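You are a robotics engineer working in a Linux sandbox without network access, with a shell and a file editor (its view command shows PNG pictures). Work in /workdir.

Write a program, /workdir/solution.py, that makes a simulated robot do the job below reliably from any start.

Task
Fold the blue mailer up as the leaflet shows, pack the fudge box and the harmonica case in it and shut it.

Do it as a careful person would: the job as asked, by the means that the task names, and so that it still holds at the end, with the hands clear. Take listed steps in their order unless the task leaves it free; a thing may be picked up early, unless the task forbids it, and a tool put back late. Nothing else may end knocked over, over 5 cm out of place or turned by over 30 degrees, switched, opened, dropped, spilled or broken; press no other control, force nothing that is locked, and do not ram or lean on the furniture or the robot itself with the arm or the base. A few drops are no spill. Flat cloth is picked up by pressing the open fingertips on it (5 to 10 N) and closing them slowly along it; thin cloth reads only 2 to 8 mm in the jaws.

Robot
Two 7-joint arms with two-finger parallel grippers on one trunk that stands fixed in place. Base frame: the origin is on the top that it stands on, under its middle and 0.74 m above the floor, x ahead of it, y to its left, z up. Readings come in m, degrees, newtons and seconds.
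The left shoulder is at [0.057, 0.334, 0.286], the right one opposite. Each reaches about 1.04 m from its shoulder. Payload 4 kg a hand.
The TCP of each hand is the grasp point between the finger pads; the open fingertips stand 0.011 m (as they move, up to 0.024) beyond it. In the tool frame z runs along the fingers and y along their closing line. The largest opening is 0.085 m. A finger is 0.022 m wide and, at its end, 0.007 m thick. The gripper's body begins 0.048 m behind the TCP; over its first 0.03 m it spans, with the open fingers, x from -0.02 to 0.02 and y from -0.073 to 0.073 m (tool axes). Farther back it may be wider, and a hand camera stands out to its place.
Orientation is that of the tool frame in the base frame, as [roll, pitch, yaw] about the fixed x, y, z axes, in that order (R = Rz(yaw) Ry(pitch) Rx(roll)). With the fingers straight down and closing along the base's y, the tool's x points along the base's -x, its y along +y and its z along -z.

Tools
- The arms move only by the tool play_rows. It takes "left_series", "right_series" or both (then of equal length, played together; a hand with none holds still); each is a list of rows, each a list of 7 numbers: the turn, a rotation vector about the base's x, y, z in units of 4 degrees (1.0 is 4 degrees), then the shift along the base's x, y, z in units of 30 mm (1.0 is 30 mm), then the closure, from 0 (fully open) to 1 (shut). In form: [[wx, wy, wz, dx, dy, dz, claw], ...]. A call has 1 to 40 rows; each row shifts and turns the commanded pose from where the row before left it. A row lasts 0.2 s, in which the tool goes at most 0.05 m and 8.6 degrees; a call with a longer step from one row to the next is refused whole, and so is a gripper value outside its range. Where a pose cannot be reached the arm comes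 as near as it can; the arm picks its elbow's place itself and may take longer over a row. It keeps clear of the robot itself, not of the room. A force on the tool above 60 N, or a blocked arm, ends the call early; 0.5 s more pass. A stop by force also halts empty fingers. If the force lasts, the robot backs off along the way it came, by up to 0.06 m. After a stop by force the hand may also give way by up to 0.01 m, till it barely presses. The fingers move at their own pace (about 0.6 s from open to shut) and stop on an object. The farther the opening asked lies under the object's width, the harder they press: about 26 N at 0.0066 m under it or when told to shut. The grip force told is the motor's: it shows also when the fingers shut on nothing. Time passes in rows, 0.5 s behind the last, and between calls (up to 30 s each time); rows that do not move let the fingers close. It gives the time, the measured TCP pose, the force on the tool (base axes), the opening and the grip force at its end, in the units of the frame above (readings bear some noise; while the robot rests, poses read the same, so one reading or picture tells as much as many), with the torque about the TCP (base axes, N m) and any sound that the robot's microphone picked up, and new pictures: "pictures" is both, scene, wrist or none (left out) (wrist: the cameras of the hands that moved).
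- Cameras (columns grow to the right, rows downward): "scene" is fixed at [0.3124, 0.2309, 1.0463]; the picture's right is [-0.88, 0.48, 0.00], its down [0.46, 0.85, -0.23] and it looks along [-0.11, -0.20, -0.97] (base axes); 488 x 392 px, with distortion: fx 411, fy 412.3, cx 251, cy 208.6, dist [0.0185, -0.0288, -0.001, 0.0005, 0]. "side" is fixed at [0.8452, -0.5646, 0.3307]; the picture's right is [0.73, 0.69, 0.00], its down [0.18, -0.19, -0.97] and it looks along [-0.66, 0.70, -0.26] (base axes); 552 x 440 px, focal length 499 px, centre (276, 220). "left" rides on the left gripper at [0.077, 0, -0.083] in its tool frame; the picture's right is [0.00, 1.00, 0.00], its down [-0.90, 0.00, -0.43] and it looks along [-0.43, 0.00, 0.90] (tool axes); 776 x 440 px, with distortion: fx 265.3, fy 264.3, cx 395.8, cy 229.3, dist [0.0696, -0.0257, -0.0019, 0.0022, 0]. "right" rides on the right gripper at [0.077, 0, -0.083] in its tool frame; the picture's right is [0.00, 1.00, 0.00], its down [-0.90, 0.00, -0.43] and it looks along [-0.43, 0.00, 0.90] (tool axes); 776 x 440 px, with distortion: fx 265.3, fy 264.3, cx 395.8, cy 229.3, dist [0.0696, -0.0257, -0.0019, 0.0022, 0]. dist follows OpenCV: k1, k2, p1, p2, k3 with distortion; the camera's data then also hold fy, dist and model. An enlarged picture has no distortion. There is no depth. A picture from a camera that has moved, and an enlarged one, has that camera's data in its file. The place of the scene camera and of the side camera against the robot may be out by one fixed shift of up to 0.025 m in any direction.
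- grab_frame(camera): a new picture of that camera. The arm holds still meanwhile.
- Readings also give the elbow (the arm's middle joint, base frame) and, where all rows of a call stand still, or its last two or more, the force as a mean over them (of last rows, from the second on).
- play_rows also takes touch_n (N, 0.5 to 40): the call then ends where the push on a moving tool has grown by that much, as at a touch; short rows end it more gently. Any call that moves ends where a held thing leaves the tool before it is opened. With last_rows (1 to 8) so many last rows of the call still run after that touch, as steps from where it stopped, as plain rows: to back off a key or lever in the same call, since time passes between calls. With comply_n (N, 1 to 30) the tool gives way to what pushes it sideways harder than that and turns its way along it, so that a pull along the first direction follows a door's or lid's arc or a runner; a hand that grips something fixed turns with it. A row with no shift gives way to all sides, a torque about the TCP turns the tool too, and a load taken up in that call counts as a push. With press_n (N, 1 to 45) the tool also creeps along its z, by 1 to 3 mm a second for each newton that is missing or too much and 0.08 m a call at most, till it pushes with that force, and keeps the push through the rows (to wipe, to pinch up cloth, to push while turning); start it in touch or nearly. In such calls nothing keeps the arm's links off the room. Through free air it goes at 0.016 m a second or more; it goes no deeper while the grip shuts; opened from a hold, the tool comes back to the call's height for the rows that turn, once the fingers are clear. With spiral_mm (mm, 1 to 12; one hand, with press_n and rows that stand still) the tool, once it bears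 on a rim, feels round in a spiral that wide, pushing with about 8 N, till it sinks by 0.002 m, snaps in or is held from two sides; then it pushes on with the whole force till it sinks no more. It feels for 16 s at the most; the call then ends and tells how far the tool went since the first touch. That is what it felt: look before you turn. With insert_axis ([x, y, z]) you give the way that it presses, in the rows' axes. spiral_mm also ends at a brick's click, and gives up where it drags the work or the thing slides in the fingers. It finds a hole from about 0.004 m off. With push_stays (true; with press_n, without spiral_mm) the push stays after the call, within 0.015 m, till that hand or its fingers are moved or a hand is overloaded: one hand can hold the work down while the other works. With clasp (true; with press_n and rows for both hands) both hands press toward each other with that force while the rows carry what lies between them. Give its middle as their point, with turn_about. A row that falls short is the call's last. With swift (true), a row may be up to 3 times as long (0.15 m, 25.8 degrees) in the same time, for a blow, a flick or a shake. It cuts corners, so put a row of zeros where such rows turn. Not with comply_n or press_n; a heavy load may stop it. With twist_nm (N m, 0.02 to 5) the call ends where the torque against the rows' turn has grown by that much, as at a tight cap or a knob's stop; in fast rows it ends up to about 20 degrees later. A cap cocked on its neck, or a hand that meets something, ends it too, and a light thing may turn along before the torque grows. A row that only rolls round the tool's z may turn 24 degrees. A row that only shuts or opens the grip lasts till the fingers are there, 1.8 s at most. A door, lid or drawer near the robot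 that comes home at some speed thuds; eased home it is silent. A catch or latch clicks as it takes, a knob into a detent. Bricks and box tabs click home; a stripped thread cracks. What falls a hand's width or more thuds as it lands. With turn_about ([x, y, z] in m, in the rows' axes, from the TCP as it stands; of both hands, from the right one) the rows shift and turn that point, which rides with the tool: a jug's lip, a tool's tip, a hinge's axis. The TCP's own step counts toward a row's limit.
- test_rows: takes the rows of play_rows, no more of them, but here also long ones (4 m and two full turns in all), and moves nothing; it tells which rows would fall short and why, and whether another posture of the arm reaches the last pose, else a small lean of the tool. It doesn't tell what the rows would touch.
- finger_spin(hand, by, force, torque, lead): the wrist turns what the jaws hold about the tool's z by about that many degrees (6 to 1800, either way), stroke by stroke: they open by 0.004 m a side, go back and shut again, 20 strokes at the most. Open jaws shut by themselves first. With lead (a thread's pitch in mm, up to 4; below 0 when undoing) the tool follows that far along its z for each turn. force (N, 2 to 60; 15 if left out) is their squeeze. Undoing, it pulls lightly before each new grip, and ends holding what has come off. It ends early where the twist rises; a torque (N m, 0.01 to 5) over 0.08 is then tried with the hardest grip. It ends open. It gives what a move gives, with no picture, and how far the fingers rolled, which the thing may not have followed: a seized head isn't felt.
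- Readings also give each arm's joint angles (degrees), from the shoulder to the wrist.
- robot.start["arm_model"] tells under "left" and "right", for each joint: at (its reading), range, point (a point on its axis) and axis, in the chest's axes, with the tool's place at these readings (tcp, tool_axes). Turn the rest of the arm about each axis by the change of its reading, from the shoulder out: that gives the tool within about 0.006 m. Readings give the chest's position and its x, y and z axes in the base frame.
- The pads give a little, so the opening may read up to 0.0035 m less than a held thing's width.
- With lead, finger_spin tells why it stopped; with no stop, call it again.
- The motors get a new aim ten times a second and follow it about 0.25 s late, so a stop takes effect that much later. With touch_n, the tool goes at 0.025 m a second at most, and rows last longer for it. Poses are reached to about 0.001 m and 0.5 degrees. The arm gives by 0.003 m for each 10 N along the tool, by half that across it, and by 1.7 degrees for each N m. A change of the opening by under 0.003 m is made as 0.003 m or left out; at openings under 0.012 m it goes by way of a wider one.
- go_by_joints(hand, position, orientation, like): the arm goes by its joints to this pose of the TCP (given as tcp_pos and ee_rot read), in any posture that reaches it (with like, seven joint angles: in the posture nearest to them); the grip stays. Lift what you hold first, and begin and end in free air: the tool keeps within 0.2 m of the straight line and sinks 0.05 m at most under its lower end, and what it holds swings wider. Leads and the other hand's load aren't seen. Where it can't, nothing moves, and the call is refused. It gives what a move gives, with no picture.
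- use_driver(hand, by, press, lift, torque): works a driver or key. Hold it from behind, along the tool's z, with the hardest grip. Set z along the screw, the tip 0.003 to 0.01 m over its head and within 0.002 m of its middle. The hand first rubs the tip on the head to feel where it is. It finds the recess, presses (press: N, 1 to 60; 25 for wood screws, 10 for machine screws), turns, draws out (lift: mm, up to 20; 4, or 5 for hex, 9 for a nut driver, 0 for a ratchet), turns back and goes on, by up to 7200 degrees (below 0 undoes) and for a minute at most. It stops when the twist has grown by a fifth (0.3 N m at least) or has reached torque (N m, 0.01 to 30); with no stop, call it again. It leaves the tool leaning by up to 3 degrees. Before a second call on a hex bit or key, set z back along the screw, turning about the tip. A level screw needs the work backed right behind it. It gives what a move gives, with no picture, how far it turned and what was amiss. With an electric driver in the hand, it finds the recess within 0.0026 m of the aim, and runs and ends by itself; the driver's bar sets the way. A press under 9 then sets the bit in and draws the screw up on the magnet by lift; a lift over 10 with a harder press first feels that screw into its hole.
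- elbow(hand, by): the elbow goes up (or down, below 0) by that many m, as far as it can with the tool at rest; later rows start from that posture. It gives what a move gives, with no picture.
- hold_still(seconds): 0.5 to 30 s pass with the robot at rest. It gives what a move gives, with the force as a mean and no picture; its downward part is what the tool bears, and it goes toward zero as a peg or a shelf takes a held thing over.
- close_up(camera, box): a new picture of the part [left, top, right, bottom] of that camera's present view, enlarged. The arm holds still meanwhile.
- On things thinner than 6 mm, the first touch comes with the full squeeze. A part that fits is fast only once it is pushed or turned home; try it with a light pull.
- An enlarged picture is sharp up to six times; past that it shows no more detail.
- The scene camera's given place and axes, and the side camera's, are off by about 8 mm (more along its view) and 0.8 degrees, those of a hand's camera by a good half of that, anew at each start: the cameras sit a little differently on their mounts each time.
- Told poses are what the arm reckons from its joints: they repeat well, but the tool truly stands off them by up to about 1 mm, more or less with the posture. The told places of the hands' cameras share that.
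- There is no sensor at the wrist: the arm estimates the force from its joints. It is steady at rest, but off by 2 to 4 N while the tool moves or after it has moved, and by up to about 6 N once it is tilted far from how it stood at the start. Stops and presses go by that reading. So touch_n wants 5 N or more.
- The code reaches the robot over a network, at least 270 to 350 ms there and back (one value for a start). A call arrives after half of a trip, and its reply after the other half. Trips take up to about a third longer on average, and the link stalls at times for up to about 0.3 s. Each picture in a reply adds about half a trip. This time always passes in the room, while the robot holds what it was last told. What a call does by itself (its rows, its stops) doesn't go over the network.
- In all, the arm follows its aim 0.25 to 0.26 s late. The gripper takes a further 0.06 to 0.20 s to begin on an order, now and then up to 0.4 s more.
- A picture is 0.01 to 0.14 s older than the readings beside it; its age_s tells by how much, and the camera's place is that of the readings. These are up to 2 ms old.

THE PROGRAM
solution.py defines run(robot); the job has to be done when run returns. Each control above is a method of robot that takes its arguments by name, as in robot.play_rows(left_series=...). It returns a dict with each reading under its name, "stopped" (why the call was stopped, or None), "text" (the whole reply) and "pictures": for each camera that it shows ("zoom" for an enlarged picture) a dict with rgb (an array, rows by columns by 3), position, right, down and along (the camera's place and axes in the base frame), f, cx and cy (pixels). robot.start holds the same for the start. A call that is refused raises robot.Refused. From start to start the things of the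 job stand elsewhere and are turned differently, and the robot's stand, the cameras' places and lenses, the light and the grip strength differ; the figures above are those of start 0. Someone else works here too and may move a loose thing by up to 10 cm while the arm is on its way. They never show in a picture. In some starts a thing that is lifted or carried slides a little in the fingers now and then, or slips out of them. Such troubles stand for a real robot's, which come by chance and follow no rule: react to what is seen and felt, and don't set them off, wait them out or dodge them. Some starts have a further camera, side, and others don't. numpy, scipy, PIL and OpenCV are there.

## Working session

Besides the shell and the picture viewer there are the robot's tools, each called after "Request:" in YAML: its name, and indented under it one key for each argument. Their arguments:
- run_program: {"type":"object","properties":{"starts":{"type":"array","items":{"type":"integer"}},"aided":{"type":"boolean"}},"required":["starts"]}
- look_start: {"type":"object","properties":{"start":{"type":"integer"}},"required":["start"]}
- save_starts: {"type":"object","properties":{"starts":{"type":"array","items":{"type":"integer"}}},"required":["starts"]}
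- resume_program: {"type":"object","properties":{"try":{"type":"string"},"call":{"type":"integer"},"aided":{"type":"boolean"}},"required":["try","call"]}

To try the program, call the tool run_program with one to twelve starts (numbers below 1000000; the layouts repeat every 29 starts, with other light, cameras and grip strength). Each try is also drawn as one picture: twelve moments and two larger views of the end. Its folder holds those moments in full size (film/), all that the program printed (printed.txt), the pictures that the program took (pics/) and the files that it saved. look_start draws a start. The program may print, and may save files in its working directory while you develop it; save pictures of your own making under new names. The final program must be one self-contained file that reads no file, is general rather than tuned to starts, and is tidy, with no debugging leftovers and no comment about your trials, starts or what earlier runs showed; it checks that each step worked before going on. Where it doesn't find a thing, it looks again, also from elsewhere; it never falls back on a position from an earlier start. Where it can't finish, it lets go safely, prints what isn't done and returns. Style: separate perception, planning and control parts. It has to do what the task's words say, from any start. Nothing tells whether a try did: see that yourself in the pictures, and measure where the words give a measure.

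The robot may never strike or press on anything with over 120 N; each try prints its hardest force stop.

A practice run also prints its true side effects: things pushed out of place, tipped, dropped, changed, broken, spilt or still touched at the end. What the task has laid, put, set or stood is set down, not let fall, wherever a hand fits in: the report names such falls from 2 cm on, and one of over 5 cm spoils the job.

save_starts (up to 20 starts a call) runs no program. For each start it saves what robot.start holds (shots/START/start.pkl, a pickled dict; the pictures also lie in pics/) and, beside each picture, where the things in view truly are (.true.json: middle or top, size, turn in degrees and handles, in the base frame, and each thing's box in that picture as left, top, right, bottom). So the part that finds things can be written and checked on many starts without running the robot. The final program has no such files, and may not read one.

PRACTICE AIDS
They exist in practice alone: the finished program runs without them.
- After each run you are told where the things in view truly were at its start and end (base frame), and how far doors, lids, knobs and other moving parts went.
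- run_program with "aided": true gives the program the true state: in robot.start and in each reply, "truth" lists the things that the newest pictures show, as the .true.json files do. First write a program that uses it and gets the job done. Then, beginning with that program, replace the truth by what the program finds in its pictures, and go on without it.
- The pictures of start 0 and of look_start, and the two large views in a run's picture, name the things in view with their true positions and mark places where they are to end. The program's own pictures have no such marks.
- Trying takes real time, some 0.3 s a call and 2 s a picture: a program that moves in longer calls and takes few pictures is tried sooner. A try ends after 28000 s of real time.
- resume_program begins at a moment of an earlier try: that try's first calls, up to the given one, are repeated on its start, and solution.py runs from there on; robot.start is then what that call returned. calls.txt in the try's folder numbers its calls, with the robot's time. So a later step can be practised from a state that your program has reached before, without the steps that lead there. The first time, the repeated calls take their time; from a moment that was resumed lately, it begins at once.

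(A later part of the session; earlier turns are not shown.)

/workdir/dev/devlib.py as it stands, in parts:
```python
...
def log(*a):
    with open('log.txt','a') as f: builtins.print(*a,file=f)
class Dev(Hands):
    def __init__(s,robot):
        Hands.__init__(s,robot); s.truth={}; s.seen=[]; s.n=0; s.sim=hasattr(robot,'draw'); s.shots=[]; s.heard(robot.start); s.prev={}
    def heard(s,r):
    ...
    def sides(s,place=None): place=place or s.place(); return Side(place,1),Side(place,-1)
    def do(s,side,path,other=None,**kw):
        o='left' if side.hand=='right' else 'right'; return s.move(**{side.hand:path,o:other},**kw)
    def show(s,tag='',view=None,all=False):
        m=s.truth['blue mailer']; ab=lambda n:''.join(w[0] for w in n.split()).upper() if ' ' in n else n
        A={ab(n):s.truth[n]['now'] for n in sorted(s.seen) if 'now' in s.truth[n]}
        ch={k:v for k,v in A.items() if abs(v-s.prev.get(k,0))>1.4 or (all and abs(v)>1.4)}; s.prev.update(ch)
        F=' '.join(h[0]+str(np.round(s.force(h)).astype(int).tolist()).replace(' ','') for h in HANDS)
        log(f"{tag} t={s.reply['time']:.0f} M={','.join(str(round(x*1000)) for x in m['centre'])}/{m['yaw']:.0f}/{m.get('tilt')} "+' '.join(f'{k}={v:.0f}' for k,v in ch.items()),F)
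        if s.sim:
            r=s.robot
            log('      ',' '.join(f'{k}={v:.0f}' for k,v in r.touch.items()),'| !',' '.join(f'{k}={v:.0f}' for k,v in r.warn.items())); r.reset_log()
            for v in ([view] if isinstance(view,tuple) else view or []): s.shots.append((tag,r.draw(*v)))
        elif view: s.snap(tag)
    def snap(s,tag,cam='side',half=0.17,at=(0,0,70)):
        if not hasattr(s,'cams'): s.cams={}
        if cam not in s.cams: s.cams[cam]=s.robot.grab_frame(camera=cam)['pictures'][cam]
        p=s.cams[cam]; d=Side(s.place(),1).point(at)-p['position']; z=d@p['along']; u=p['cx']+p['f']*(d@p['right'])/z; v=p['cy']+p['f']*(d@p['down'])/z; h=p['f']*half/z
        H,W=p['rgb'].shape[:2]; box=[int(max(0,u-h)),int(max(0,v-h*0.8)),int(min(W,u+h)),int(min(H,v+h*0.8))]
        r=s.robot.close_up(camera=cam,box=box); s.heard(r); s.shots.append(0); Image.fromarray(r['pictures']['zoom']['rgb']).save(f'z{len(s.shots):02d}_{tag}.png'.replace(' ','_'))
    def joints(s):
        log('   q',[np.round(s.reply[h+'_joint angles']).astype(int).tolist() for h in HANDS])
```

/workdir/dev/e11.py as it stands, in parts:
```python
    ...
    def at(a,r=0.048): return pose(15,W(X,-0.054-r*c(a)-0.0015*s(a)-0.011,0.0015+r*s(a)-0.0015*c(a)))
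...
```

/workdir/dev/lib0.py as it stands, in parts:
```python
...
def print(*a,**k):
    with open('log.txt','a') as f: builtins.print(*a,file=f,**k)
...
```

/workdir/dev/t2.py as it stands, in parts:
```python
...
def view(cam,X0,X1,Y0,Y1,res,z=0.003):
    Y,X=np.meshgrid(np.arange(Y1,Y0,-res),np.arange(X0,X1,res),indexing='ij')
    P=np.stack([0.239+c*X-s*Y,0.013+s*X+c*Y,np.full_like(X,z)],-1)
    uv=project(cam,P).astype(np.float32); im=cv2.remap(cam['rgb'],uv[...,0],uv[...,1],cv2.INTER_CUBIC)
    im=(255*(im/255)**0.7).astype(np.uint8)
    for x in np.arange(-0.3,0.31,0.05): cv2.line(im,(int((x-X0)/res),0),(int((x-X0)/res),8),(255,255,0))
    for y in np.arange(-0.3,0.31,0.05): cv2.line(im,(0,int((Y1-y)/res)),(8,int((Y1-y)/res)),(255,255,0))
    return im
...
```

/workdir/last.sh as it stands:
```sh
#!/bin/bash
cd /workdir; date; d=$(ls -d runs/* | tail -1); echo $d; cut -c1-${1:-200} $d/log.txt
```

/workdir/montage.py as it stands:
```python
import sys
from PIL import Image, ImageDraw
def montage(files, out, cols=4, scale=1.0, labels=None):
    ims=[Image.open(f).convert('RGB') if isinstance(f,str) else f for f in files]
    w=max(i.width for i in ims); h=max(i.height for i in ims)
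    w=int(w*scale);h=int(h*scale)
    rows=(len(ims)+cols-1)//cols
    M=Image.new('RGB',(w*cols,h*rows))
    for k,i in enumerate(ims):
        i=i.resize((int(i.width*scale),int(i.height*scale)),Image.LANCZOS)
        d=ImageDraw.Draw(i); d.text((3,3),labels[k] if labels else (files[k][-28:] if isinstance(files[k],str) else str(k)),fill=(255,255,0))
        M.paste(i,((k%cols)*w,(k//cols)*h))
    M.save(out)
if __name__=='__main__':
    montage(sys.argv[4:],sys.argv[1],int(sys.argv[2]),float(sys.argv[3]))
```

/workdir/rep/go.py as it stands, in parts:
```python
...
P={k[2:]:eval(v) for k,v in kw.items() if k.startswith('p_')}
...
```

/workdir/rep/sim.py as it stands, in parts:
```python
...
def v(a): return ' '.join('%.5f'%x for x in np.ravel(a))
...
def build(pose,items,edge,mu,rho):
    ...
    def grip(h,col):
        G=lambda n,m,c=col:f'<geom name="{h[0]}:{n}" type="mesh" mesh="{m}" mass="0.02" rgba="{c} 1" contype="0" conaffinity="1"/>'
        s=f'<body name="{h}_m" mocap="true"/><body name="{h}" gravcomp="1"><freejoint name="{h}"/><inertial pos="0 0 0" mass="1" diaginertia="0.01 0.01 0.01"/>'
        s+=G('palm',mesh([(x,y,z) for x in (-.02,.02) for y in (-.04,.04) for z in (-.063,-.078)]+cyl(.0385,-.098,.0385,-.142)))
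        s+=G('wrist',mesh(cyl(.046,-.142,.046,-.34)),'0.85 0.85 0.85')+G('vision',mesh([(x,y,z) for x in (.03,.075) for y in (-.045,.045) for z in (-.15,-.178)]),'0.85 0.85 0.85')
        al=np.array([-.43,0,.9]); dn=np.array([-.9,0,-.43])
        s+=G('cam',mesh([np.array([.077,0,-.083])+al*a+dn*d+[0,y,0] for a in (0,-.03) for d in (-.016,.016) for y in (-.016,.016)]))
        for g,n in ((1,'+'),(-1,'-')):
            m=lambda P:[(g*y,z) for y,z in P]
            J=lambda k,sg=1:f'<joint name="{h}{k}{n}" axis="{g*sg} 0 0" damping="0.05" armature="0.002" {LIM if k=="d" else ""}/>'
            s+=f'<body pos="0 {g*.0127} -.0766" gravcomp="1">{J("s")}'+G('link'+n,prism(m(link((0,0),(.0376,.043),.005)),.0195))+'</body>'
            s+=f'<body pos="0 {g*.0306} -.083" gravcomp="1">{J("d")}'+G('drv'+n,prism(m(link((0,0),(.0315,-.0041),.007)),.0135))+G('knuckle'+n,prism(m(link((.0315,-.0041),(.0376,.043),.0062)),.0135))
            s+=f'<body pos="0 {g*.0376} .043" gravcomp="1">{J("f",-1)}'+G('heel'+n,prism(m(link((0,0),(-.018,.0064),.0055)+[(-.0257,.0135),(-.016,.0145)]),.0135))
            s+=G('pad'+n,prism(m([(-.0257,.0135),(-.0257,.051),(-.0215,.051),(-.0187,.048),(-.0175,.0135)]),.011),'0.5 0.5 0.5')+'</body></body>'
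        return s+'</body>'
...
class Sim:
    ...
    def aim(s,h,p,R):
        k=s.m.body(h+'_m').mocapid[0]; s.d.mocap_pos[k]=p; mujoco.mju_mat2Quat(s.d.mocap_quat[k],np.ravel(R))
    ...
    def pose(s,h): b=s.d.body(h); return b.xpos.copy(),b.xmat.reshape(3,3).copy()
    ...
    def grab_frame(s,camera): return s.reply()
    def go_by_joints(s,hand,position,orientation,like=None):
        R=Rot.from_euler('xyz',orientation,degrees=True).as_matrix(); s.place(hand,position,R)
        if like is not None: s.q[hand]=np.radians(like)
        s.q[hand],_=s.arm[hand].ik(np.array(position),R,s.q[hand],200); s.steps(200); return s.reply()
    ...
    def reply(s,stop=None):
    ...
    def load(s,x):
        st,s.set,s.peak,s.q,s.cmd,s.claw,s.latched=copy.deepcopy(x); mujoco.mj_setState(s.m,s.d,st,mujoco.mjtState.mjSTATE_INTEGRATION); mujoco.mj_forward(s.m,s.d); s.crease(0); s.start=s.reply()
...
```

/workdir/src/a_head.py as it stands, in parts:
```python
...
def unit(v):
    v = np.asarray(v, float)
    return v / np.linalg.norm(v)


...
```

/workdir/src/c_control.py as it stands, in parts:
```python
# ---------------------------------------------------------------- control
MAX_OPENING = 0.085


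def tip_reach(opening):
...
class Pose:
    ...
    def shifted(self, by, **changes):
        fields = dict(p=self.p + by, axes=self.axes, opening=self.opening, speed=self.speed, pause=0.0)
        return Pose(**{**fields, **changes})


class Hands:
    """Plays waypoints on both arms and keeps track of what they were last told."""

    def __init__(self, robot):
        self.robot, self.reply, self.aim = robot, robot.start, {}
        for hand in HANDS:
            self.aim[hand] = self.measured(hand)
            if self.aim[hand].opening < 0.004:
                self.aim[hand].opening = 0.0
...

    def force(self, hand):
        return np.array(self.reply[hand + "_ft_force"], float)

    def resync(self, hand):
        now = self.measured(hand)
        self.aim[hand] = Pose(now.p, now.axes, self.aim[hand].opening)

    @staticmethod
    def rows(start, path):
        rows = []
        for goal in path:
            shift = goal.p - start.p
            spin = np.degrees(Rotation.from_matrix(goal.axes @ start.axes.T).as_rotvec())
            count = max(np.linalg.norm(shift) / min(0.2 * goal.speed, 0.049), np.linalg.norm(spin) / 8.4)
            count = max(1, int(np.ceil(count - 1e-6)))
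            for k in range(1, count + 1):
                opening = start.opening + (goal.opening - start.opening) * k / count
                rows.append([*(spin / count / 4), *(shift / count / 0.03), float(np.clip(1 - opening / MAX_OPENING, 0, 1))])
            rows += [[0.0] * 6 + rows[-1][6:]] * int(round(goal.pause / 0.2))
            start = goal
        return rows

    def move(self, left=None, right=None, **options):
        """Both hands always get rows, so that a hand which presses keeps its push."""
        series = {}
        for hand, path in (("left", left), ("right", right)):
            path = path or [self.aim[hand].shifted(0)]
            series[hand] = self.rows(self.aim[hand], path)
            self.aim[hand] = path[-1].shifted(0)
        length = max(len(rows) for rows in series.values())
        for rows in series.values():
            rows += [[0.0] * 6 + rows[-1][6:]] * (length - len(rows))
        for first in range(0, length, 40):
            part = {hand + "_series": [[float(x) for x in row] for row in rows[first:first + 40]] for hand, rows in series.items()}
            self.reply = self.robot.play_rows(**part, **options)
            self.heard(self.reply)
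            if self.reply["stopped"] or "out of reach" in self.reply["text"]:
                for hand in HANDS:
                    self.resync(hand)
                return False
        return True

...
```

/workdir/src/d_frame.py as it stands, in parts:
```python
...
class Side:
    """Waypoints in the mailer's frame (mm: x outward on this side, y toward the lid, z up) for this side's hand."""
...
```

View /workdir/start0/pics/000_scene.png

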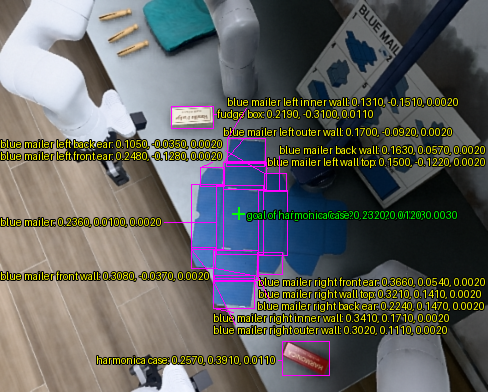

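```bash
cd /workdir; python3 - <<'E'
import json
t=json.load(open('shots/0/pics/000_scene.true.json'))
print(json.dumps(t)[:3500])
E
ls runs; ls v | head -80
```

```text
{"time_s": 0.0, "things": [{"name": "blue mailer", "centre": [0.236, 0.01, 0.002], "size": [0.176, 0.108, 0.003], "yaw": 57.0, "tilt": 0, "foot_top_z": [0.0, 0.003], "box": [216, 185, 263, 254]}, {"name": "fudge box", "centre": [0.219, -0.31, 0.011], "size": [0.115, 0.05, 0.021], "yaw": -24.0, "tilt": 0, "foot_top_z": [0.0, 0.021], "box": [171, 106, 213, 128]}, {"name": "blue mailer inside", "top": [0.232, 0.012, 0.003], "size": [0.132, 0.081], "yaw": 57.0}, {"name": "harmonica case", "centre": [0.257, 0.391, 0.011], "size": [0.11, 0.036, 0.021], "yaw": -53.0, "tilt": 0, "foot_top_z": [0.0, 0.021], "box": [282, 341, 329, 375]}, {"name": "blue mailer front wall", "centre": [0.308, -0.037, 0.002], "moves": "turns", "axis": [-0.55, -0.84, 0.0], "pivot": [0.281, -0.02, 0.002], "now": 0.0, "shut_open": [90.0, 0.0], "box": [191, 184, 223, 249]}, {"name": "blue mailer left front ear", "centre": [0.248, -0.128, 0.002], "handles": [[0.234, -0.141, 0.002]], "moves": "turns", "axis": [-0.84, 0.55, 0.0], "pivot": [0.262, -0.109, 0.002], "now": -0.0, "shut_open": [90.0, 0.0], "box": [200, 167, 224, 186]}, {"name": "blue mailer right front ear", "centre": [0.366, 0.054, 0.002], "handles": [[0.373, 0.072, 0.002]], "moves": "turns", "axis": [0.84, -0.55, 0.0], "pivot": [0.355, 0.033, 0.002], "now": -0.0, "shut_open": [90.0, 0.0], "box": [191, 247, 215, 268]}, {"name": "blue mailer right inner wall", "centre": [0.341, 0.171, 0.002], "handles": [[0.354, 0.191, 0.002]], "moves": "turns", "axis": [0.84, -0.55, 0.0], "pivot": [0.323, 0.144, 0.002], "now": 0.0, "shut_open": [90.0, 0.0], "box": [213, 278, 254, 308]}, {"name":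 "blue mailer left outer wall", "centre": [0.17, -0.092, 0.002], "moves": "turns", "axis": [-0.84, 0.55, 0.0], "pivot": [0.188, -0.064, 0.002], "now": -0.0, "shut_open": [90.0, 0.0], "box": [223, 162, 266, 189]}, {"name": "blue mailer left wall top", "centre": [0.15, -0.122, 0.002], "moves": "turns", "axis": [-0.84, 0.55, 0.0], "pivot": [0.152, -0.119, 0.002], "now": 0.0, "shut_open": [90.0, 0.0], "box": [226, 161, 264, 166]}, {"name": "blue mailer right wall top", "centre": [0.321, 0.141, 0.002], "moves": "turns", "axis": [0.84, -0.55, 0.0], "pivot": [0.32, 0.138, 0.002], "now": 0.0, "shut_open": [90.0, 0.0], "box": [214, 275, 254, 281]}, {"name": "blue mailer left inner wall", "centre": [0.131, -0.151, 0.002], "handles": [[0.118, -0.171, 0.002]], "moves": "turns", "axis": [-0.84, 0.55, 0.0], "pivot": [0.148, -0.124, 0.002], "now": 0.0, "shut_open": [90.0, 0.0], "box": [227, 138, 265, 163]}, {"name": "blue mailer right outer wall", "centre": [0.302, 0.111, 0.002], "moves": "turns", "axis": [0.84, -0.55, 0.0], "pivot": [0.284, 0.084, 0.002], "now": -0.0, "shut_open": [90.0, 0.0], "box": [213, 250, 258, 280]}, {"name": "blue mailer back wall", "centre": [0.163, 0.057, 0.002], "moves": "turns", "axis": [0.55, 0.84, 0.0], "pivot": [0.191, 0.039, 0.002], "now": -0.0, "shut_open": [90.0, 0.0], "box": [258, 190, 287, 255]}, {"name": "blue mailer left back ear", "centre": [0.105, -0.035, 0.002], "handles": [[0.098, -0.052, 0.002]], "moves": "turns", "axis": [-0.84, 0.55, 0.0], "pivot": [0.116, -0.014, 0.002], "now": 0.0, "shut_open": [90.0, 0.0], "box": [264, 173, 286, 191]}, {"name": "blue mailer right back ear", "centre": [0.224, 0.147, 0.002], "handles": [[0.237, 0.16, 0.002]], "moves": "turns", "axis": [0.84, -0.55, 0.0], "pivot": [0.209, 0.129, 0.002], "now": 0.0, "shut_open":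 [90.0, 0.0], "box": [257, 252, 282, 274]}]}
003_start21
004_start12
005_start10
006_start12
007_start12
008_start12
009_start12
010_start12
011_start12
012_start12
013_start12
014_start12
015_start12
016_start12
017_start12
018_start12
019_start12
020_start12
021_start12
022_start10
022_start15
022_start21
022_start27
023_start12
a.png
b.png
c.png
d.png
```

```bash
cd /workdir; wc dev/*.py; cat dev/e7.py dev/e8.py dev/e9.py | cut -c1-260
```

```text
   44   234  3016 dev/devlib.py
   18    42  1058 dev/e1.py
   15    35   854 dev/e10.py
   14    45   738 dev/e11.py
   25    56  1381 dev/e2.py
   22    45  1272 dev/e3.py
   32    90  1803 dev/e4.py
    5    14   234 dev/e5.py
   36    93  2074 dev/e6.py
   19    54  1083 dev/e7.py
   22    68  1533 dev/e8.py
   15    43   908 dev/e9.py
   80   383  5075 dev/lib0.py
   17   167  1169 dev/s1.py
   10    34   523 dev/t1.py
   26    63  1447 dev/t2.py
   14    47   946 dev/vis0.py
  414  1513 25114 total
def run(robot):
    b=Bot(robot); b.pic('scene'); b.show('start'); b.auto=True
    o,R=b.M(); W=lambda x,y,z:o+R@A(x,y,z)
    s,c=sd,cd; b.claw['left']=1
    def pose(t,p):
        T=frame(R@A(0,s(t),-c(t)),R@A(1,0,0)); 
        return (p-R@A(0,0.006*c(t),0.006*s(t))-T@A(0,0,0.024),T,1)
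    def at(a,r=0.05):
        return pose(max(35,a-70),W(-0.065,-0.054-r*c(a)-0.0015*s(a),0.0015+r*s(a)-0.0015*c(a)))
    p,T,_=pose(35,W(-0.065,-0.16,0.10))
    b.go(right=[(p,frame(T[:,2],R@A(0,1,1)),1),(p,T,1)]); b.st('right')
    b.go(right=[pose(35,W(-0.065,-0.14,0.03)),pose(35,W(-0.065,-0.13,0.012)),pose(35,W(-0.065,-0.108,0.012))]); b.show('under'); b.st('right')
    b.go(right=[at(x) for x in (30,45,60,75)],step=0.008); b.show('75')
    prev=75
    for a in (90,120,140,160):
        b.go(right=[at(x) for x in range(prev,a,10)]+[at(a)]+[(None,)]*2,step=0.012); b.show(f'fold{a}')
        prev=int(a*0.55)-10
        b.go(right=[at(x) for x in range(a-10,prev-1,-10)]+[(None,)]*2,step=0.015); b.show(f'  back')
    b.note(robot.hold_still(seconds=20)); b.show('wait'); b.st('right')
def run(robot):
    b=Bot(robot); b.pic('scene'); b.show('start'); b.auto=True
    o,R=b.M(); W=lambda x,y,z:o+R@A(x,y,z)
    s,c=sd,cd; b.claw['left']=1
    D=frame(R@A(0,-s(15),-c(15)),R@A(0,1,0))
    def lp(p): return (p-D@A(0,0,0.011),D,0)
    def pose(t,p):
        T=frame(R@A(0,s(t),-c(t)),R@A(0,-1,0))
        return (p-T@A(0,0,0.024),T,1)
    p,T,_=pose(15,W(0,-0.15,0.12))
    b.go(left=[(b.cmd['left'][0]+A(0,0,0.03),),lp(W(0,0.04,0.04)),lp(W(0,0.04,0.010))],right=[(p,frame(T[:,2],R@A(1,0.3,0)),1),(p,T,1)]); b.st('right'); b.st('left')
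    b.go(left=[(None,)]*6,press_n=25,push_stays=True); b.show('hold')
    X=0.035
    b.go(right=[pose(15,W(X,-0.14,0.03)),pose(15,W(X,-0.135,0.012))]); b.show('pre')
    b.go(right=[pose(15,W(X,-0.11,0.02)),pose(15,W(X,-0.09,0.04)),pose(15,W(X,-0.065,0.045))],step=0.01); b.show('90')
    def at(a,r=0.048): return pose(15,W(X,-0.054-r*c(a)-0.0015*s(a)-0.011,0.0015+r*s(a)-0.0015*c(a)))
    for a in (120,140,155,165,175):
        b.go(right=[at(x) for x in range(100,a,10)]+[at(a)]+[(None,)]*2,step=0.012); b.show(f'fold{a}')
        b.go(right=[at(x) for x in range(a-10,89,-10)]+[pose(15,W(X,-0.095,0.05))]+[(None,)]*2,step=0.015); b.show(f'  back')
    b.go(right=[at(x) for x in range(100,175,10)]+[at(175),at(182)]+[(None,)]*4,step=0.012); b.show(f'foldmax')
    b.cams=robot.grab_frame(camera='side')['pictures']; b.zoom('side',W(0,-0.03,0.03),0.12,'z1')
    b.go(right=[at(x) for x in range(170,89,-10)]+[pose(15,W(X,-0.095,0.05))]+[(None,)]*2,step=0.015); b.show(f'  back')
def run(robot):
    b=Bot(robot); b.pic('scene'); b.show('start'); b.auto=True
    o,R=A(0.217,-0.023,0),rot([0,0,1],88); W=lambda x,y,z:o+R@A(x,y,z)
    s,c=sd,cd; b.claw['right']=1
    def pose(t,cl,up=0,r=0.04):
        T=frame(R@A(0,s(t),-c(t)),R@A(1,0,0))
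        return (W(0.04,-0.054-r*s(t),0.0015+r*c(t)+up),T,cl)
    for t in (60,70,80):
        b.go(right=[pose(t,1,0.003+(t-50)*0.002)]+[(None,)]*2,turn=4); b.pic('side',f's{t}'); b.show(f'tilt{t}')
    for u in (0.1,0.15,0.2,0.25):
        b.go(right=[pose(80,1,u)]+[(None,)]*2,turn=4); b.pic('side',f'u{u}'); b.show(f'up{u}')
    for t in (60,40,20,0):
        b.go(right=[pose(t,1,0.25)]+[(None,)]*2,turn=4); b.pic('side'); b.show(f'tilt{t}')
    b.go(right=[pose(30,1,0.1),pose(30,1,0.003)]+[(None,)]*2,turn=4); b.pic('side'); b.show(f'down')
    b.go(right=[pose(30,0,0.003)]*4+[pose(30,0,0.003,0.12)],turn=4); b.pic('side'); b.show(f'free')
```

```bash
cd /workdir; python3 - <<'E'
import pickle,json,numpy as np
m=pickle.load(open('shots/12/start.pkl','rb'))['arm_model']
print(m['left']['range'])
for k in range(29):
    s=pickle.load(open(f'shots/{k}/start.pkl','rb'))
    T={}
    for cam in ('scene','side','left','right'):
        try:
            for t in json.load(open(f'shots/{k}/pics/000_{cam}.true.json'))['things']: T[t['name']]=t
        except Exception as e: pass
    f=lambda n:(f"{T[n]['centre'][0]:.3f},{T[n]['centre'][1]:+.3f}/{T[n]['yaw']:4.0f}" if n in T else '   -   ')
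    print(k,f('blue mailer'),'|',f('fudge box'),'|',f('harmonica case'),'|','side' in s['pictures'],np.round(s['pictures']['scene']['position'],2),int(s['left_joint angles'][2]),int(s['right_joint angles'][2]))
E
```

```text
[[-175.0, 175.0], [-126.0, 126.0], [-175.0, 175.0], [2.0, 145.0], [-175.0, 175.0], [-117.0, 117.0], [-175.0, 175.0]]
0 0.236,+0.010/  57 | 0.219,-0.310/ -24 | 0.257,+0.391/ -53 | True [0.31 0.23 1.05] -70 -44
1 0.200,+0.124/  95 | 0.138,-0.212/ -21 | 0.255,+0.435/  45 | True [0.44 0.29 1.04] 21 -1
2 0.226,+0.034/ 107 | 0.174,-0.298/ -90 | 0.246,+0.406/ -93 | True [0.46 0.23 1.37] 62 -13
3 0.205,-0.025/ 116 | 0.170,-0.403/-115 | 0.196,+0.250/ -13 | True [ 0.47 -0.13  1.35] -17 52
4 0.162,+0.117/ 116 | 0.123,-0.216/-155 | 0.204,+0.455/-137 | True [0.34 0.25 1.13] 3 1
5 0.211,-0.019/ 114 | 0.257,-0.307/  29 | 0.288,+0.268/   4 | True [ 0.32 -0.2   1.  ] -41 -62
6 0.166,+0.154/  88 | 0.069,-0.172/ -34 | 0.257,+0.479/ 123 | True [0.36 0.32 1.06] 25 -1
7 0.237,+0.097/ 119 | 0.227,-0.320/ 112 | 0.208,+0.441/ -16 | True [-0.12  0.35  1.35] 34 -1
8 0.260,+0.055/ 119 | 0.211,-0.350/ -89 | 0.283,+0.412/  75 | True [0.52 0.17 1.02] -73 -32
9 0.223,+0.097/  97 | 0.072,-0.207/ -32 | 0.255,+0.404/  96 | True [0.36 0.25 1.01] 27 0
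10 0.257,+0.104/  83 | 0.096,-0.209/  55 | 0.180,+0.355/ 180 | True [ 0.02 -0.16  0.98] 36 -5
11 0.164,+0.186/  82 | 0.012,-0.136/ 157 | 0.202,+0.479/ -42 | True [0.4  0.47 1.06] 20 0
12 0.217,-0.021/  88 | 0.185,-0.355/  39 | 0.286,+0.326/ 147 | True [ 0.34 -0.12  1.05] -36 -87
13 0.177,+0.138/  81 | 0.066,-0.151/ -65 | 0.210,+0.475/ 119 | True [0.3  0.12 1.07] 42 4
14 0.260,-0.041/  75 | 0.268,-0.342/ -63 | 0.229,+0.325/ 113 | True [0.5  0.23 1.34] -45 -60
15 0.167,-0.111/  81 | 0.181,-0.385/ -15 | 0.008,+0.172/  94 | True [ 0.41 -0.31  1.06] 4 39
16 0.155,+0.077/ 102 | 0.198,-0.301/ -93 | 0.219,+0.339/-155 | True [0.48 0.09 1.  ] 64 -22
17 0.214,-0.032/ 101 | 0.225,-0.379/-129 | 0.254,+0.284/-138 | True [ 0.37 -0.22  1.03] -29 -88
18 0.207,+0.123/  93 | 0.040,-0.151/  -2 | 0.220,+0.429/ 171 | True [0.37 0.37 1.06] 13 0
19 0.242,+0.064/  95 | 0.004,-0.212/  74 | 0.236,+0.364/   4 | True [0.48 0.4  1.34] 38 3
20 0.240,-0.023/ 116 | 0.219,-0.389/  14 | 0.191,+0.364/ 167 | True [0.53 0.1  1.36] -42 -71
21 0.109,+0.151/  88 | 0.102,-0.195/ 158 | 0.004,+0.445/-157 | True [0.39 0.08 1.01] 76 1
22 0.262,-0.090/ 105 | 0.247,-0.449/ 115 | 0.114,+0.152/ -84 | True [ 0.54 -0.28  0.99] -3 26
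23 0.239,+0.071/  63 | 0.180,-0.206/ 165 | 0.285,+0.414/  97 | True [0.49 0.08 1.  ] 40 -15
24 0.218,-0.027/ 125 | 0.258,-0.375/  -7 | 0.317,+0.238/ -92 | True [ 0.48 -0.05  1.36] -30 76
25 0.210,-0.049/  82 | 0.206,-0.410/-134 | 0.080,+0.219/  40 | True [ 0.51 -0.22  1.04] 8 38
26 0.213,-0.065/  96 | 0.195,-0.400/  70 | 0.257,+0.363/-174 | True [ 0.38 -0.12  1.05] -30 -82
27 0.239,+0.013/ 128 | 0.271,-0.320/  84 | 0.277,+0.397/  91 | True [0.45 0.02 1.05] -56 -37
28 0.238,+0.068/  70 | 0.256,-0.297/ 102 | 0.165,+0.432/ 134 | True [0.38 0.32 1.17] 18 -3
```

```bash
cd /workdir; python3 - <<'E'
import re
s=open('src/c_control.py').read()
s=s.replace('''    @staticmethod
    def rows(start, path):
        rows = []
        for goal in path:
            shift = goal.p - start.p
            spin = np.degrees(Rotation.from_matrix(goal.axes @ start.axes.T).as_rotvec())
''','''    @staticmethod
    def rows(hand, start, path):
        rows = []
        for goal in path:
            shift = goal.p - start.p
            spin = np.degrees(Rotation.from_matrix(goal.axes @ start.axes.T).as_rotvec())
            if abs(spin[2]) > 60 and abs(heading(hand, goal) - heading(hand, start) - spin[2]) > 180:
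                spin -= 360 * unit(spin)
''').replace('self.rows(self.aim[hand], path)','self.rows(hand, self.aim[hand], path)')
s=s.replace('''class Hands:''','''def bearing(v):
    return np.degrees(np.arctan2(v[1], v[0]))


def wrap(degrees):
    return (degrees + 180) % 360 - 180


def wrist_roll(hand, pose):
    """Where the hand's camera points, seen from the shoulder; the last joint ends near 180 degrees."""
    return wrap(bearing(pose.axes[:, 0]) - bearing(pose.p - 0.3 * pose.axes[:, 2] - SHOULDER[hand]))


def heading(hand, pose):
    """The camera's bearing, counted on so that it never leads across the last joint's stop."""
    return bearing(pose.p - 0.3 * pose.axes[:, 2] - SHOULDER[hand]) + wrist_roll(hand, pose)


class Hands:''').replace('MAX_OPENING = 0.085\n','MAX_OPENING = 0.085\nSHOULDER = {"left": vec(0.057, 0.334, 0.286), "right": vec(0.057, -0.334, 0.286)}\n')
open('src/c_control.py','w').write(s)
E
cat > dev/s1.py <<'E'


def press(S, p, force=28, high=0.12, **kw):
    """Come down on the card at p and bear on it."""
    top = S.at((p[0], p[1], 3), **kw)
    return [top.shifted(vec(0, 0, high)), top.shifted(vec(0, 0, 0.012)), top.shifted(vec(0, 0, -force / 3000), speed=0.04, pause=0.2)]
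def rise(b, S, by=0.1): return [b.aim[S.hand].shifted(vec(0, 0, by), speed=0.2)]
def compass(a): return vec(cos(a), sin(a), 0)

def front(b):
    L, R = b.sides()
    def edge(a, r, z=0, **kw):
        return L.at((32, -54 - r * cos(a), r * sin(a) + z), camera=OUT, forward=6, opening=55, finger=FRONT, **kw)
    def push(a, r=50, z=0, **kw):
        return L.at((32, -54 - r * cos(a) - 8, r * sin(a) + 1 + z), camera=FRONT, forward=18, opening=0, **kw)
    b.move(left=[edge(0, 76, 120), edge(0, 76, 15)], right=press(R, (-15, 38), camera=BACK, forward=-14, opening=85)); b.show('hold', (60, 20)); b.joints()
    b.do(L, [edge(0, 74, -1.2, speed=30), edge(0, 57, -1.2, speed=15, pause=0.2)]); b.show('edge')
    b.do(L, [edge(a, r, z, speed=20) for a, r, z in ((5, 57, -1), (15, 57, -1), (30, 56, -2), (45, 54, -4))]); b.show('45', (90, 5))
    b.do(L, [edge(a, 50, 0, speed=50) for a in (60, 75, 90)]); b.show('90')
    b.do(L, [edge(a, 55, 0, speed=80) for a in (70, 45)] + [edge(35, 70, 0), edge(35, 70, 50), push(35, 75, 50), push(35, 66)]); b.show('free', (90, 5))
    b.do(L, [push(a, 52, speed=60) for a in (55, 70, 90, 105, 120, 130)] + [push(P.get('fa', 140), 52, speed=30, pause=3.6)]); b.show('over', (90, 5))
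    b.do(L, [push(a, 52, speed=80) for a in (120, 100, 80, 65)] + [push(65, 52, 70)]); b.show('free', (60, 20))

def back(b):
    L, R = b.sides()
    def edge(a, r, z=0, roll=-18, lean=-6, x=103, **kw):
        return L.at((x, 54 + r * cos(a), r * sin(a) + z), camera=compass(roll), forward=lean, opening=45, finger=BACK, **kw)
    hold = dict(camera=FRONT, forward=12, opening=85)
    b.move(left=[b.aim['left'].shifted(vec(0, 0.14, 0.06))], right=rise(b, R, 0.12))
    b.move(left=[edge(0, 164, 150), edge(0, 164, 15)], right=press(R, (0, 0), **hold)); b.show('hold', (60, 20, .5)); b.joints()
    b.do(L, [edge(0, 162, -1.2, speed=30), edge(0, 146, -1.2, speed=15, pause=0.2, x=101)]); b.show('edge')
    b.do(L, [edge(a, r, z, speed=30, x=101) for a, r, z in ((3, 146, -1), (10, 146, -1), (20, 145, -2), (32, 144, -3), (45, 141, -4))]); b.show('45', (90, 5, .5))
    b.do(L, [edge(a, 136, roll=ro, lean=le, speed=80) for a, ro, le in ((60, -10, -3), (72, 0, 0), (85, 0, 0))]); b.show('85', (90, 5, .5))
    b.do(L, [edge(a, 134, roll=0, lean=0, speed=100) for a in (70, 55)]); b.show('55')
    b.do(R, rise(b, R, 0.1) + press(R, (190, 5), camera=FRONT, forward=14, opening=85, high=0.1)); b.show('hold2', (60, 20, .6)); b.joints()
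    b.do(L, [edge(a, 132, roll=0, lean=0, speed=100) for a in (70, 85, 100, 115, 130, 140)] + [edge(P.get('ba', 148), 132, roll=0, lean=0, speed=30, pause=3.6)]); b.show('over', (90, 5, .5))
    b.do(L, [edge(a, 134, roll=0, lean=0, speed=100) for a in (135, 120, 105, 90, 75)]+[edge(70, 134, roll=0, lean=0, x=160)]); b.show('free', (60, 20, .5))
E
python3 rep/go.py dev/s1.py fn=front save=k1 cols=5; cp v/a.png v/b.png; python3 rep/go.py dev/s1.py fn=back load=k1 save=k2 cols=3
```

```text
hold t=7 M=240,0,2/90/0  l[0,0,0] r[0,0,32]
       r:pad+>base=16 r:pad->base=16 | ! fore-wrist=19 wrist-wrist=18 hand-hand=-39
   q [[35, 40, -11, 108, 5, 37, -138], [46, 53, -50, 124, 81, 52, 26]]
edge t=10 M=239,0,2/90/0  l[14,1,0] r[-2,0,31]
       r:pad+>base=16 r:pad->base=16 l:pad+>FW=15 | ! 
45 t=14 M=238,0,2/90/0 FW=47 l[7,1,1] r[-4,0,31]
       r:pad+>base=16 r:pad->base=16 l:pad+>FW=25 | ! 
90 t=16 M=238,0,2/90/0 FW=86 l[6,0,0] r[-3,0,30]
       r:pad+>base=16 r:pad->base=16 l:pad+>FW=9 | ! hand-hand=0
free t=20 M=238,0,2/90/0 FW=41 l[0,0,0] r[-3,0,31]
       r:pad+>base=16 r:pad->base=16 l:pad+>FW=5 | ! hand-hand=6
over t=28 M=238,0,2/90/0 FW=137 LFE=-3 RFE=-3 l[2,0,8] r[-2,0,31]
       r:pad+>base=16 r:pad->base=16 l:pad+>FW=5 l:pad->FW=4 | ! 
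free t=30 M=238,0,2/90/0 FW=78 LFE=-1 RFE=-1 l[0,0,0] r[-1,0,31]
       r:pad+>base=16 r:pad->base=16 l:pad+>FW=4 l:pad->FW=3 | ! 
wall 8s
hold t=38 M=238,0,1/90/0 FW=73 l[0,0,0] r[0,0,31]
       r:pad+>base=23 r:pad->base=23 | ! wrist-fore=-17 wrist-wrist=-18 hand-hand=-24 fore-fore=9 fore-wrist=8 left j4=2
   q [[-55, -32, -143, 143, -49, 16, -117], [38, 45, -22, 113, 11, 31, -64]]
edge t=41 M=239,0,1/90/0  l[-12,2,5] r[1,0,30]
       r:pad+>base=16 r:pad->base=16 l:pad->table=15 l:pad->RLW=12 | ! left j4=1
45 t=46 M=240,-1,2/90/0 lid=9 l[0,0,0] r[2,0,30]
       l:pad->table=5 r:pad+>base=16 r:pad->base=16 l:pad->RLW=13 | ! left j4=1
85 t=48 M=240,-1,2/90/0 FW=72 l[0,0,0] r[2,0,30]
       r:pad+>base=16 r:pad->base=16 | ! 
55 t=50 M=240,-1,1/90/0  l[0,0,0] r[1,0,30]
       r:pad+>base=16 r:pad->base=16 | ! 
hold2 t=54 M=240,-1,2/90/0  l[0,0,0] r[-1,-2,27]
       r:pad+>base=15 r:pad->base=15 r:pad->LOW=25 r:pad+>table=6 | ! 
   q [[-55, -18, -112, 136, -27, 40, -126], [15, 40, -18, 136, 15, 18, -45]]
over t=61 M=240,-1,2/90/0  l[0,0,0] r[0,-2,27]
       r:pad+>table=13 r:pad->LOW=24 | ! 
free t=65 M=240,-1,2/90/0  l[0,0,0] r[0,-1,27]
       r:pad+>table=13 r:pad->LOW=23 | ! 
wall 5s
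```

```bash
cd /workdir; sed -i 's|mass="0.02" rgba="{c} 1" contype|mass="0.02" rgba="{c} 1" friction="{1.0 if n[:3]=="pad" else mu} 0.002 0.0001" contype|' rep/sim.py
cat >> dev/devlib.py <<'E'
P=globals().get('P',{})
def park(b):
    """Both hands to a known posture."""
    L,R=Side((0.24,0,90),1),Side((0.24,0,90),-1)
    for S in (L,R):
        q=b.reply[S.hand+'_joint angles']; goal=S.at((200,-90,200),camera=IN,opening=85)
        if abs(q[2])>100 or abs(q[0])>90: b.go_by_joints(S.hand,goal,[20,15,-10,110,5,55,20])
    b.move(left=[L.at((170,-80,190),camera=FRONT,opening=85)],right=[R.at((170,-80,190),camera=FRONT,opening=85)]); b.joints()
E
cat > real.sh <<'E'
#!/bin/bash
# real.sh stepsfile fn1,fn2 : builds solution.py
cd /workdir; cat src/[a-e]*.py dev/devlib.py $1 > solution.py
cat >> solution.py <<F


def run(robot):
    b=Dev(robot); b.heard(robot.grab_frame(camera='scene')); b.show('start')
    for f in "$2".split(','): globals()[f](b); log('== done',f,'calls',b.n)
F
python3 -m py_compile solution.py && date
E
chmod +x real.sh
python3 - <<'E'
s=open('dev/devlib.py').read()
s=s.replace('''    def show(s,tag='',view=None,all=False):
''','''    def show(s,tag='',view=None,all=False):
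        if not s.sim:
            if view: s.snap(tag,half=(view[2] if isinstance(view,tuple) and len(view)>2 else 0.36)*0.45)
            else: s.heard(s.robot.grab_frame(camera='side'))
''').replace("        elif view: s.snap(tag)\n","")
open('dev/devlib.py','w').write(s)
s=open('dev/s1.py').read()
s=s.replace("b.move(left=[b.aim['left'].shifted(vec(0, 0.14, 0.06))], right=rise(b, R, 0.12))","b.move(left=[L.at((103, -60, 170), camera=OUT, opening=45)], right=rise(b, R, 0.12))")
s=s.replace("left=[edge(0, 164, 150), edge(0, 164, 15)]","left=[edge(0, 164, 60), edge(0, 164, 15)]")
s=s.replace("right=press(R, (0, 0), **hold)","right=press(R, (10, 0), **hold)")
s=s.replace("    b.move(left=[edge(0, 76, 120), edge(0, 76, 15)], right=press(R, (-15, 38), camera=BACK, forward=-14, opening=85))","    b.move(right=press(R, (-15, 38), camera=BACK, forward=-14, opening=85))\n    b.move(left=[edge(0, 76, 120), edge(0, 76, 15)])")
open('dev/s1.py','w').write(s)
E
python3 rep/go.py dev/s1.py fn=park,front save=k1 cols=5 pose=0.217,-0.021,88 | grep -v '^  *r:' ; python3 rep/go.py dev/s1.py fn=back load=k1 save=k2 cols=3;  ./real.sh dev/s1.py park,front,back
```

```text
   q [[2, 10, -34, 119, 7, 53, -39], [2, 10, -34, 119, 7, 53, -39]]
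hold t=12 M=217,-21,2/88/0  l[0,0,0] r[-1,0,31]
   q [[39, 40, -12, 107, 6, 37, -142], [49, 52, -48, 128, 81, 50, 19]]
edge t=15 M=216,-21,2/88/0  l[15,0,3] r[-2,0,31]
45 t=18 M=214,-21,2/88/0 FW=36 l[31,0,18] r[-6,0,31]
       l:pad+>table=3 r:pad+>base=16 r:pad->base=16 l:pad+>FW=36 | ! hand-post=5
90 t=20 M=214,-21,1/88/0 FW=80 l[10,0,38] r[-5,0,33]
free t=25 M=214,-21,2/88/0 FW=37 l[0,0,0] r[-3,0,31]
over t=32 M=214,-21,2/88/0 FW=136 LFE=-2 RFE=-2 l[8,0,1] r[-2,0,30]
free t=35 M=214,-21,2/88/0 FW=77 l[0,0,0] r[-2,0,31]
wall 10s
hold t=44 M=214,-21,1/88/0 FW=73 LFE=-0 RFE=-0 l[0,0,0] r[0,0,32]
       r:pad+>base=23 r:pad->base=23 | ! hand-post=12 fore-fore=-36 wrist-fore=-41 wrist-wrist=-42 hand-hand=-46 fore-wrist=-37 left j7=1 left fore-pole=25 left wrist-pole=19 left j4=4
   q [[117, 29, 14, 141, -4, 12, -171], [39, 43, -20, 121, 9, 25, -64]]
edge t=47 M=214,-21,2/88/0  l[-13,2,4] r[1,0,26]
       r:pad+>base=17 r:pad->base=17 l:pad->table=15 l:pad->RLW=10 | ! left j4=3 left fore-pole=24 left wrist-pole=19 hand-post=13
45 t=52 M=216,-21,2/88/0 lid=13 l[0,0,0] r[3,-1,27]
       l:pad->table=5 r:pad+>base=15 r:pad->base=16 l:pad->RLW=14 | ! left j4=3 left wrist-pole=25 hand-post=14
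85 t=54 M=216,-21,1/88/0  l[0,0,0] r[2,-1,31]
       r:pad+>base=17 r:pad->base=17 | ! 
55 t=56 M=216,-21,2/88/0  l[0,0,0] r[1,0,31]
       r:pad+>base=17 r:pad->base=17 | ! 
hold2 t=60 M=216,-21,2/88/0  l[0,0,0] r[-1,-2,27]
       r:pad+>base=15 r:pad->base=16 r:pad->LOW=25 r:pad+>table=6 | ! right j4=2
   q [[99, 10, 24, 136, -7, 35, -159], [16, 39, -15, 143, 13, 11, -44]]
over t=67 M=216,-21,2/88/0 FW=71 l[0,0,0] r[0,-2,27]
       r:pad+>table=13 r:pad->LOW=24 | ! right j4=2
free t=71 M=216,-21,2/88/0  l[0,0,0] r[0,-1,27]
       r:pad+>table=6 r:pad->LOW=23 | ! right j4=2 left j4=4
wall 5s
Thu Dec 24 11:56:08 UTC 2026
```

Request:
run_program:
  starts: [12]
  aided: true

```text
start 12: the program crashed; ended at 0 s after 1 calls; force stops 0; side effects: none; picture: runs/024_start12/film.png
truly, at the start (base frame, m): blue mailer middle [0.217, -0.021, 0.002], turned 88.0 degrees; fudge box middle [0.185, -0.355, 0.011], turned 39.0 degrees; blue mailer inside top [0.213, -0.021, 0.003], turned 88.0 degrees; harmonica case middle [0.286, 0.326, 0.011], turned 147.0 degrees; blue mailer left front ear middle [0.299, -0.132, 0.002], turned to -0.0 degrees (shut 90.0, open 0.0); blue mailer right front ear middle [0.305, 0.085, 0.002], turned to -0.0 degrees (shut 90.0, open 0.0); blue mailer left inner wall middle [0.212, -0.213, 0.002], turned to 0.0 degrees (shut 90.0, open 0.0); blue mailer left wall top middle [0.213, -0.178, 0.002], turned to 0.0 degrees (shut 90.0, open 0.0); blue mailer right inner wall middle [0.223, 0.171, 0.002], turned to 0.0 degrees (shut 90.0, open 0.0); blue mailer right wall top middle [0.222, 0.136, 0.002], turned to 0.0 degrees (shut 90.0, open 0.0); blue mailer right outer wall middle [0.221, 0.1, 0.002], turned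 to -0.0 degrees (shut 90.0, open 0.0); blue mailer front wall middle [0.303, -0.024, 0.002], turned to 0.0 degrees (shut 90.0, open 0.0); blue mailer left outer wall middle [0.214, -0.142, 0.002], turned to -0.0 degrees (shut 90.0, open 0.0); blue mailer right back ear middle [0.135, 0.09, 0.002], turned to 0.0 degrees (shut 90.0, open 0.0); blue mailer left back ear middle [0.129, -0.127, 0.002], turned to 0.0 degrees (shut 90.0, open 0.0)
truly, at the end (base frame, m): blue mailer middle [0.217, -0.021, 0.002], turned 88.0 degrees; fudge box middle [0.185, -0.355, 0.011], turned 39.0 degrees; blue mailer inside top [0.213, -0.021, 0.003], turned 88.0 degrees; harmonica case middle [0.286, 0.326, 0.011], turned 147.0 degrees; blue mailer left front ear middle [0.299, -0.132, 0.002], turned to -0.0 degrees (shut 90.0, open 0.0); blue mailer right front ear middle [0.305, 0.085, 0.002], turned to -0.0 degrees (shut 90.0, open 0.0); blue mailer left inner wall middle [0.212, -0.213, 0.002], turned to 0.0 degrees (shut 90.0, open 0.0); blue mailer left wall top middle [0.213, -0.178, 0.002], turned to 0.0 degrees (shut 90.0, open 0.0); blue mailer right inner wall middle [0.223, 0.171, 0.002], turned to 0.0 degrees (shut 90.0, open 0.0); blue mailer right wall top middle [0.222, 0.136, 0.002], turned to 0.0 degrees (shut 90.0, open 0.0); blue mailer right outer wall middle [0.221, 0.1, 0.002], turned to -0.0 degrees (shut 90.0, open 0.0); blue mailer front wall middle [0.303, -0.024, 0.002], turned to 0.0 degrees (shut 90.0, open 0.0); blue mailer left outer wall middle [0.214, -0.142, 0.002], turned to -0.0 degrees (shut 90.0, open 0.0); blue mailer right back ear middle [0.135, 0.09, 0.002], turned to 0.0 degrees (shut 90.0, open 0.0); blue mailer left back ear middle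 [0.129, -0.127, 0.002], turned to 0.0 degrees (shut 90.0, open 0.0)
truly, parts that move: blue mailer left front ear turns from 90 (shut) to 0 (open) degrees: -0 at the start, -0 to -0 on the way, -0 at the end; blue mailer right front ear turns from 90 (shut) to 0 (open) degrees: -0 at the start, -0 to -0 on the way, -0 at the end; blue mailer left inner wall turns from 90 (shut) to 0 (open) degrees: 0 at the start, 0 to 0 on the way, 0 at the end; blue mailer left wall top turns from 90 (shut) to 0 (open) degrees: 0 at the start, 0 to 0 on the way, 0 at the end; blue mailer right inner wall turns from 90 (shut) to 0 (open) degrees: 0 at the start, 0 to 0 on the way, 0 at the end; blue mailer right wall top turns from 90 (shut) to 0 (open) degrees: 0 at the start, 0 to 0 on the way, 0 at the end; blue mailer right outer wall turns from 90 (shut) to 0 (open) degrees: -0 at the start, -0 to -0 on the way, -0 at the end; blue mailer front wall turns from 90 (shut) to 0 (open) degrees: 0 at the start, 0 to 0 on the way, 0 at the end
Traceback (most recent call last):
  File "solution.py", line 260, in run
    b=Dev(robot); b.heard(robot.grab_frame(camera='scene')); b.show('start')
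                                                             ~~~~~~^^^^^^^^^
  File "solution.py", line 201, in show
    log('      ',' '.join(f'{k}={v:.0f}' for k,v in r.touch.items()),'| !',' '.join(f'{k}={v:.0f}' for k,v in r.warn.items())); r.reset_log()
                                                    ^^^^^^^^^^^^^
AttributeError: 'function' object has no attribute 'items'
```

```bash
cd /workdir; ./last.sh; d=$(ls -d runs/* | tail -1); python3 montage.py v/b.png 4 0.5 $d/z*.png
```

```text
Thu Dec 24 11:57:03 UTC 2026
runs/024_start12
start t=0 M=217,-21,2/88/0  l[0,0,0] r[0,0,0]Traceback (most recent call last):
  File "/workdir/montage.py", line 15, in <module>
    montage(sys.argv[4:],sys.argv[1],int(sys.argv[2]),float(sys.argv[3]))
    ~~~~~~~^^^^^^^^^^^^^^^^^^^^^^^^^^^^^^^^^^^^^^^^^^^^^^^^^^^^^^^^^^^^^^
  File "/workdir/montage.py", line 4, in montage
    ims=[Image.open(f).convert('RGB') if isinstance(f,str) else f for f in files]
         ~~~~~~~~~~^^^
    fp = builtins.open(filename, "rb")
FileNotFoundError: [Errno 2] No such file or directory: 'runs/024_start12/z*.png'
```

```bash
cd /workdir; sed -i "s/s.sim=hasattr(robot,'draw')/s.sim=type(robot).__name__=='Sim'/" dev/devlib.py
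cat > dev/s1.py <<'E'


def press(S, p, force=28, high=0.12, **kw):
    """Come down on the card at p and bear on it."""
    top = S.at((p[0], p[1], 3), **kw)
    return [top.shifted(vec(0, 0, high)), top.shifted(vec(0, 0, 0.012)), top.shifted(vec(0, 0, -force / 3000), speed=0.04, pause=0.2)]
def rise(b, S, by=0.1): return [b.aim[S.hand].shifted(vec(0, 0, by), speed=0.2)]
def compass(a): return vec(cos(a), sin(a), 0)

def front1(b):
    L, R = b.sides()
    def edge(a, r, z=0, **kw):
        return L.at((45, -54 - r * cos(a), r * sin(a) + z), camera=OUT, forward=6, opening=50, finger=FRONT, **kw)
    b.move(left=[L.at((200, -120, 150), camera=compass(-45), opening=50)], right=press(R, (25, 15), camera=FRONT, forward=0, opening=85))
    b.move(left=[edge(0, 76, 60), edge(0, 76, 15)]); b.show('hold', (60, 20)); b.joints()
    b.do(L, [edge(0, 74, -1.2, speed=30), edge(0, 57, -1.2, speed=15, pause=0.2)]); b.show('edge')
    b.do(L, [edge(a, r, z, speed=20) for a, r, z in ((5, 57, -1), (15, 57, -1), (30, 57, -1), (45, 57, -1))]); b.show('45', (90, 5))
    b.do(L, [edge(35, 62), edge(25, 80), edge(25, 80, 60)]); b.show('free')

def back1(b):
    L, R = b.sides()
    def edge(a, r, z=0, roll=-40, lean=-12, x=103, **kw):
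        return L.at((x, 54 + r * cos(a), r * sin(a) + z), camera=compass(roll), forward=lean, opening=35, finger=BACK, **kw)
    b.move(left=[L.at((135, -90, 110), camera=compass(-20), opening=35), L.at((125, 60, 110), camera=compass(-30), opening=35), edge(0, 168, 60), edge(0, 168, 15)]); b.show('hold', (60, 20, .5)); b.joints()
    b.do(L, [edge(0, 167, -1.2, speed=30), edge(0, 151, -1.2, speed=15, pause=0.2)]); b.show('edge')
    for a, r, z in ((3, 151, -1), (10, 151, -1), (20, 151, -1), (32, 150, -2), (45, 148, -3)):
        b.do(L, [edge(a, r, z, speed=30)]); b.show(f'{a}', (90, 5, .5) if a in (10,45) else None)
    b.joints()
E
python3 rep/go.py dev/s1.py fn=park,front1,back1 save=k1 cols=3 pose=0.217,-0.021,88;  ./real.sh dev/s1.py park,front1,back1
```

```text
   q [[2, 10, -34, 119, 7, 53, -39], [2, 10, -34, 119, 7, 53, -39]]
hold t=7 M=217,-21,2/88/0  l[0,0,0] r[0,0,25]
       r:pad+>base=13 r:pad->base=13 | ! hand-hand=15
   q [[38, 40, -12, 109, 6, 36, -140], [52, 38, -15, 131, 38, 15, -103]]
edge t=10 M=216,-21,2/88/0  l[13,0,4] r[-2,0,24]
       r:pad+>base=12 r:pad->base=13 l:pad+>table=17 l:pad+>FW=14 | ! hand-hand=7
45 t=14 M=214,-21,1/89/0 FW=38 l[14,0,6] r[-5,0,25]
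       l:pad+>table=4 r:pad+>base=13 r:pad->base=15 l:pad+>FW=16 | ! hand-hand=-2
free t=15 M=214,-21,2/89/0 FW=17 l[0,0,0] r[-4,0,24]
       r:pad+>base=12 r:pad->base=13 l:pad+>FW=15 | ! hand-hand=-0
hold t=19 M=215,-21,2/89/0  l[0,0,0] r[-3,0,24]
       r:pad+>base=13 r:pad->base=13 | ! left j7=0 left fore-pole=6 left wrist-pole=5 hand-post=-4
   q [[126, 30, 14, 137, 13, 18, -175], [52, 38, -15, 131, 38, 15, -103]]
edge t=22 M=215,-21,2/89/0  l[-9,-2,10] r[-2,0,24]
       r:pad+>base=13 r:pad->base=13 l:pad->table=21 l:pad->RLW=3 | ! left j7=0 left fore-pole=6 left wrist-pole=5 hand-post=-8
3 t=23 M=215,-21,2/89/0  l[0,0,0] r[-2,0,24]
       l:pad->table=7 r:pad+>base=12 r:pad->base=13 l:pad->RLW=5 | ! left j7=2 left fore-pole=8 left wrist-pole=7 hand-post=0
10 t=24 M=215,-21,2/89/0  l[0,0,0] r[-1,0,24]
       r:pad+>base=12 r:pad->base=13 | ! left j7=2 left fore-pole=8 left wrist-pole=7 hand-post=2
20 t=26 M=215,-21,2/89/0  l[0,0,0] r[-1,0,24]
       r:pad+>base=12 r:pad->base=13 | ! left j7=3 left fore-pole=10 left wrist-pole=9 hand-post=3
32 t=28 M=215,-21,2/89/0  l[0,0,0] r[-1,0,24]
       r:pad+>base=13 r:pad->base=13 | ! left fore-pole=14 left wrist-pole=13 hand-post=11
45 t=30 M=215,-21,2/89/0  l[0,0,0] r[-1,0,24]
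       r:pad+>base=12 r:pad->base=13 | ! left fore-pole=25 left wrist-pole=24
   q [[116, 13, 16, 135, 15, 35, -162], [52, 38, -15, 131, 38, 15, -103]]
wall 6s
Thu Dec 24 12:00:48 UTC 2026
```

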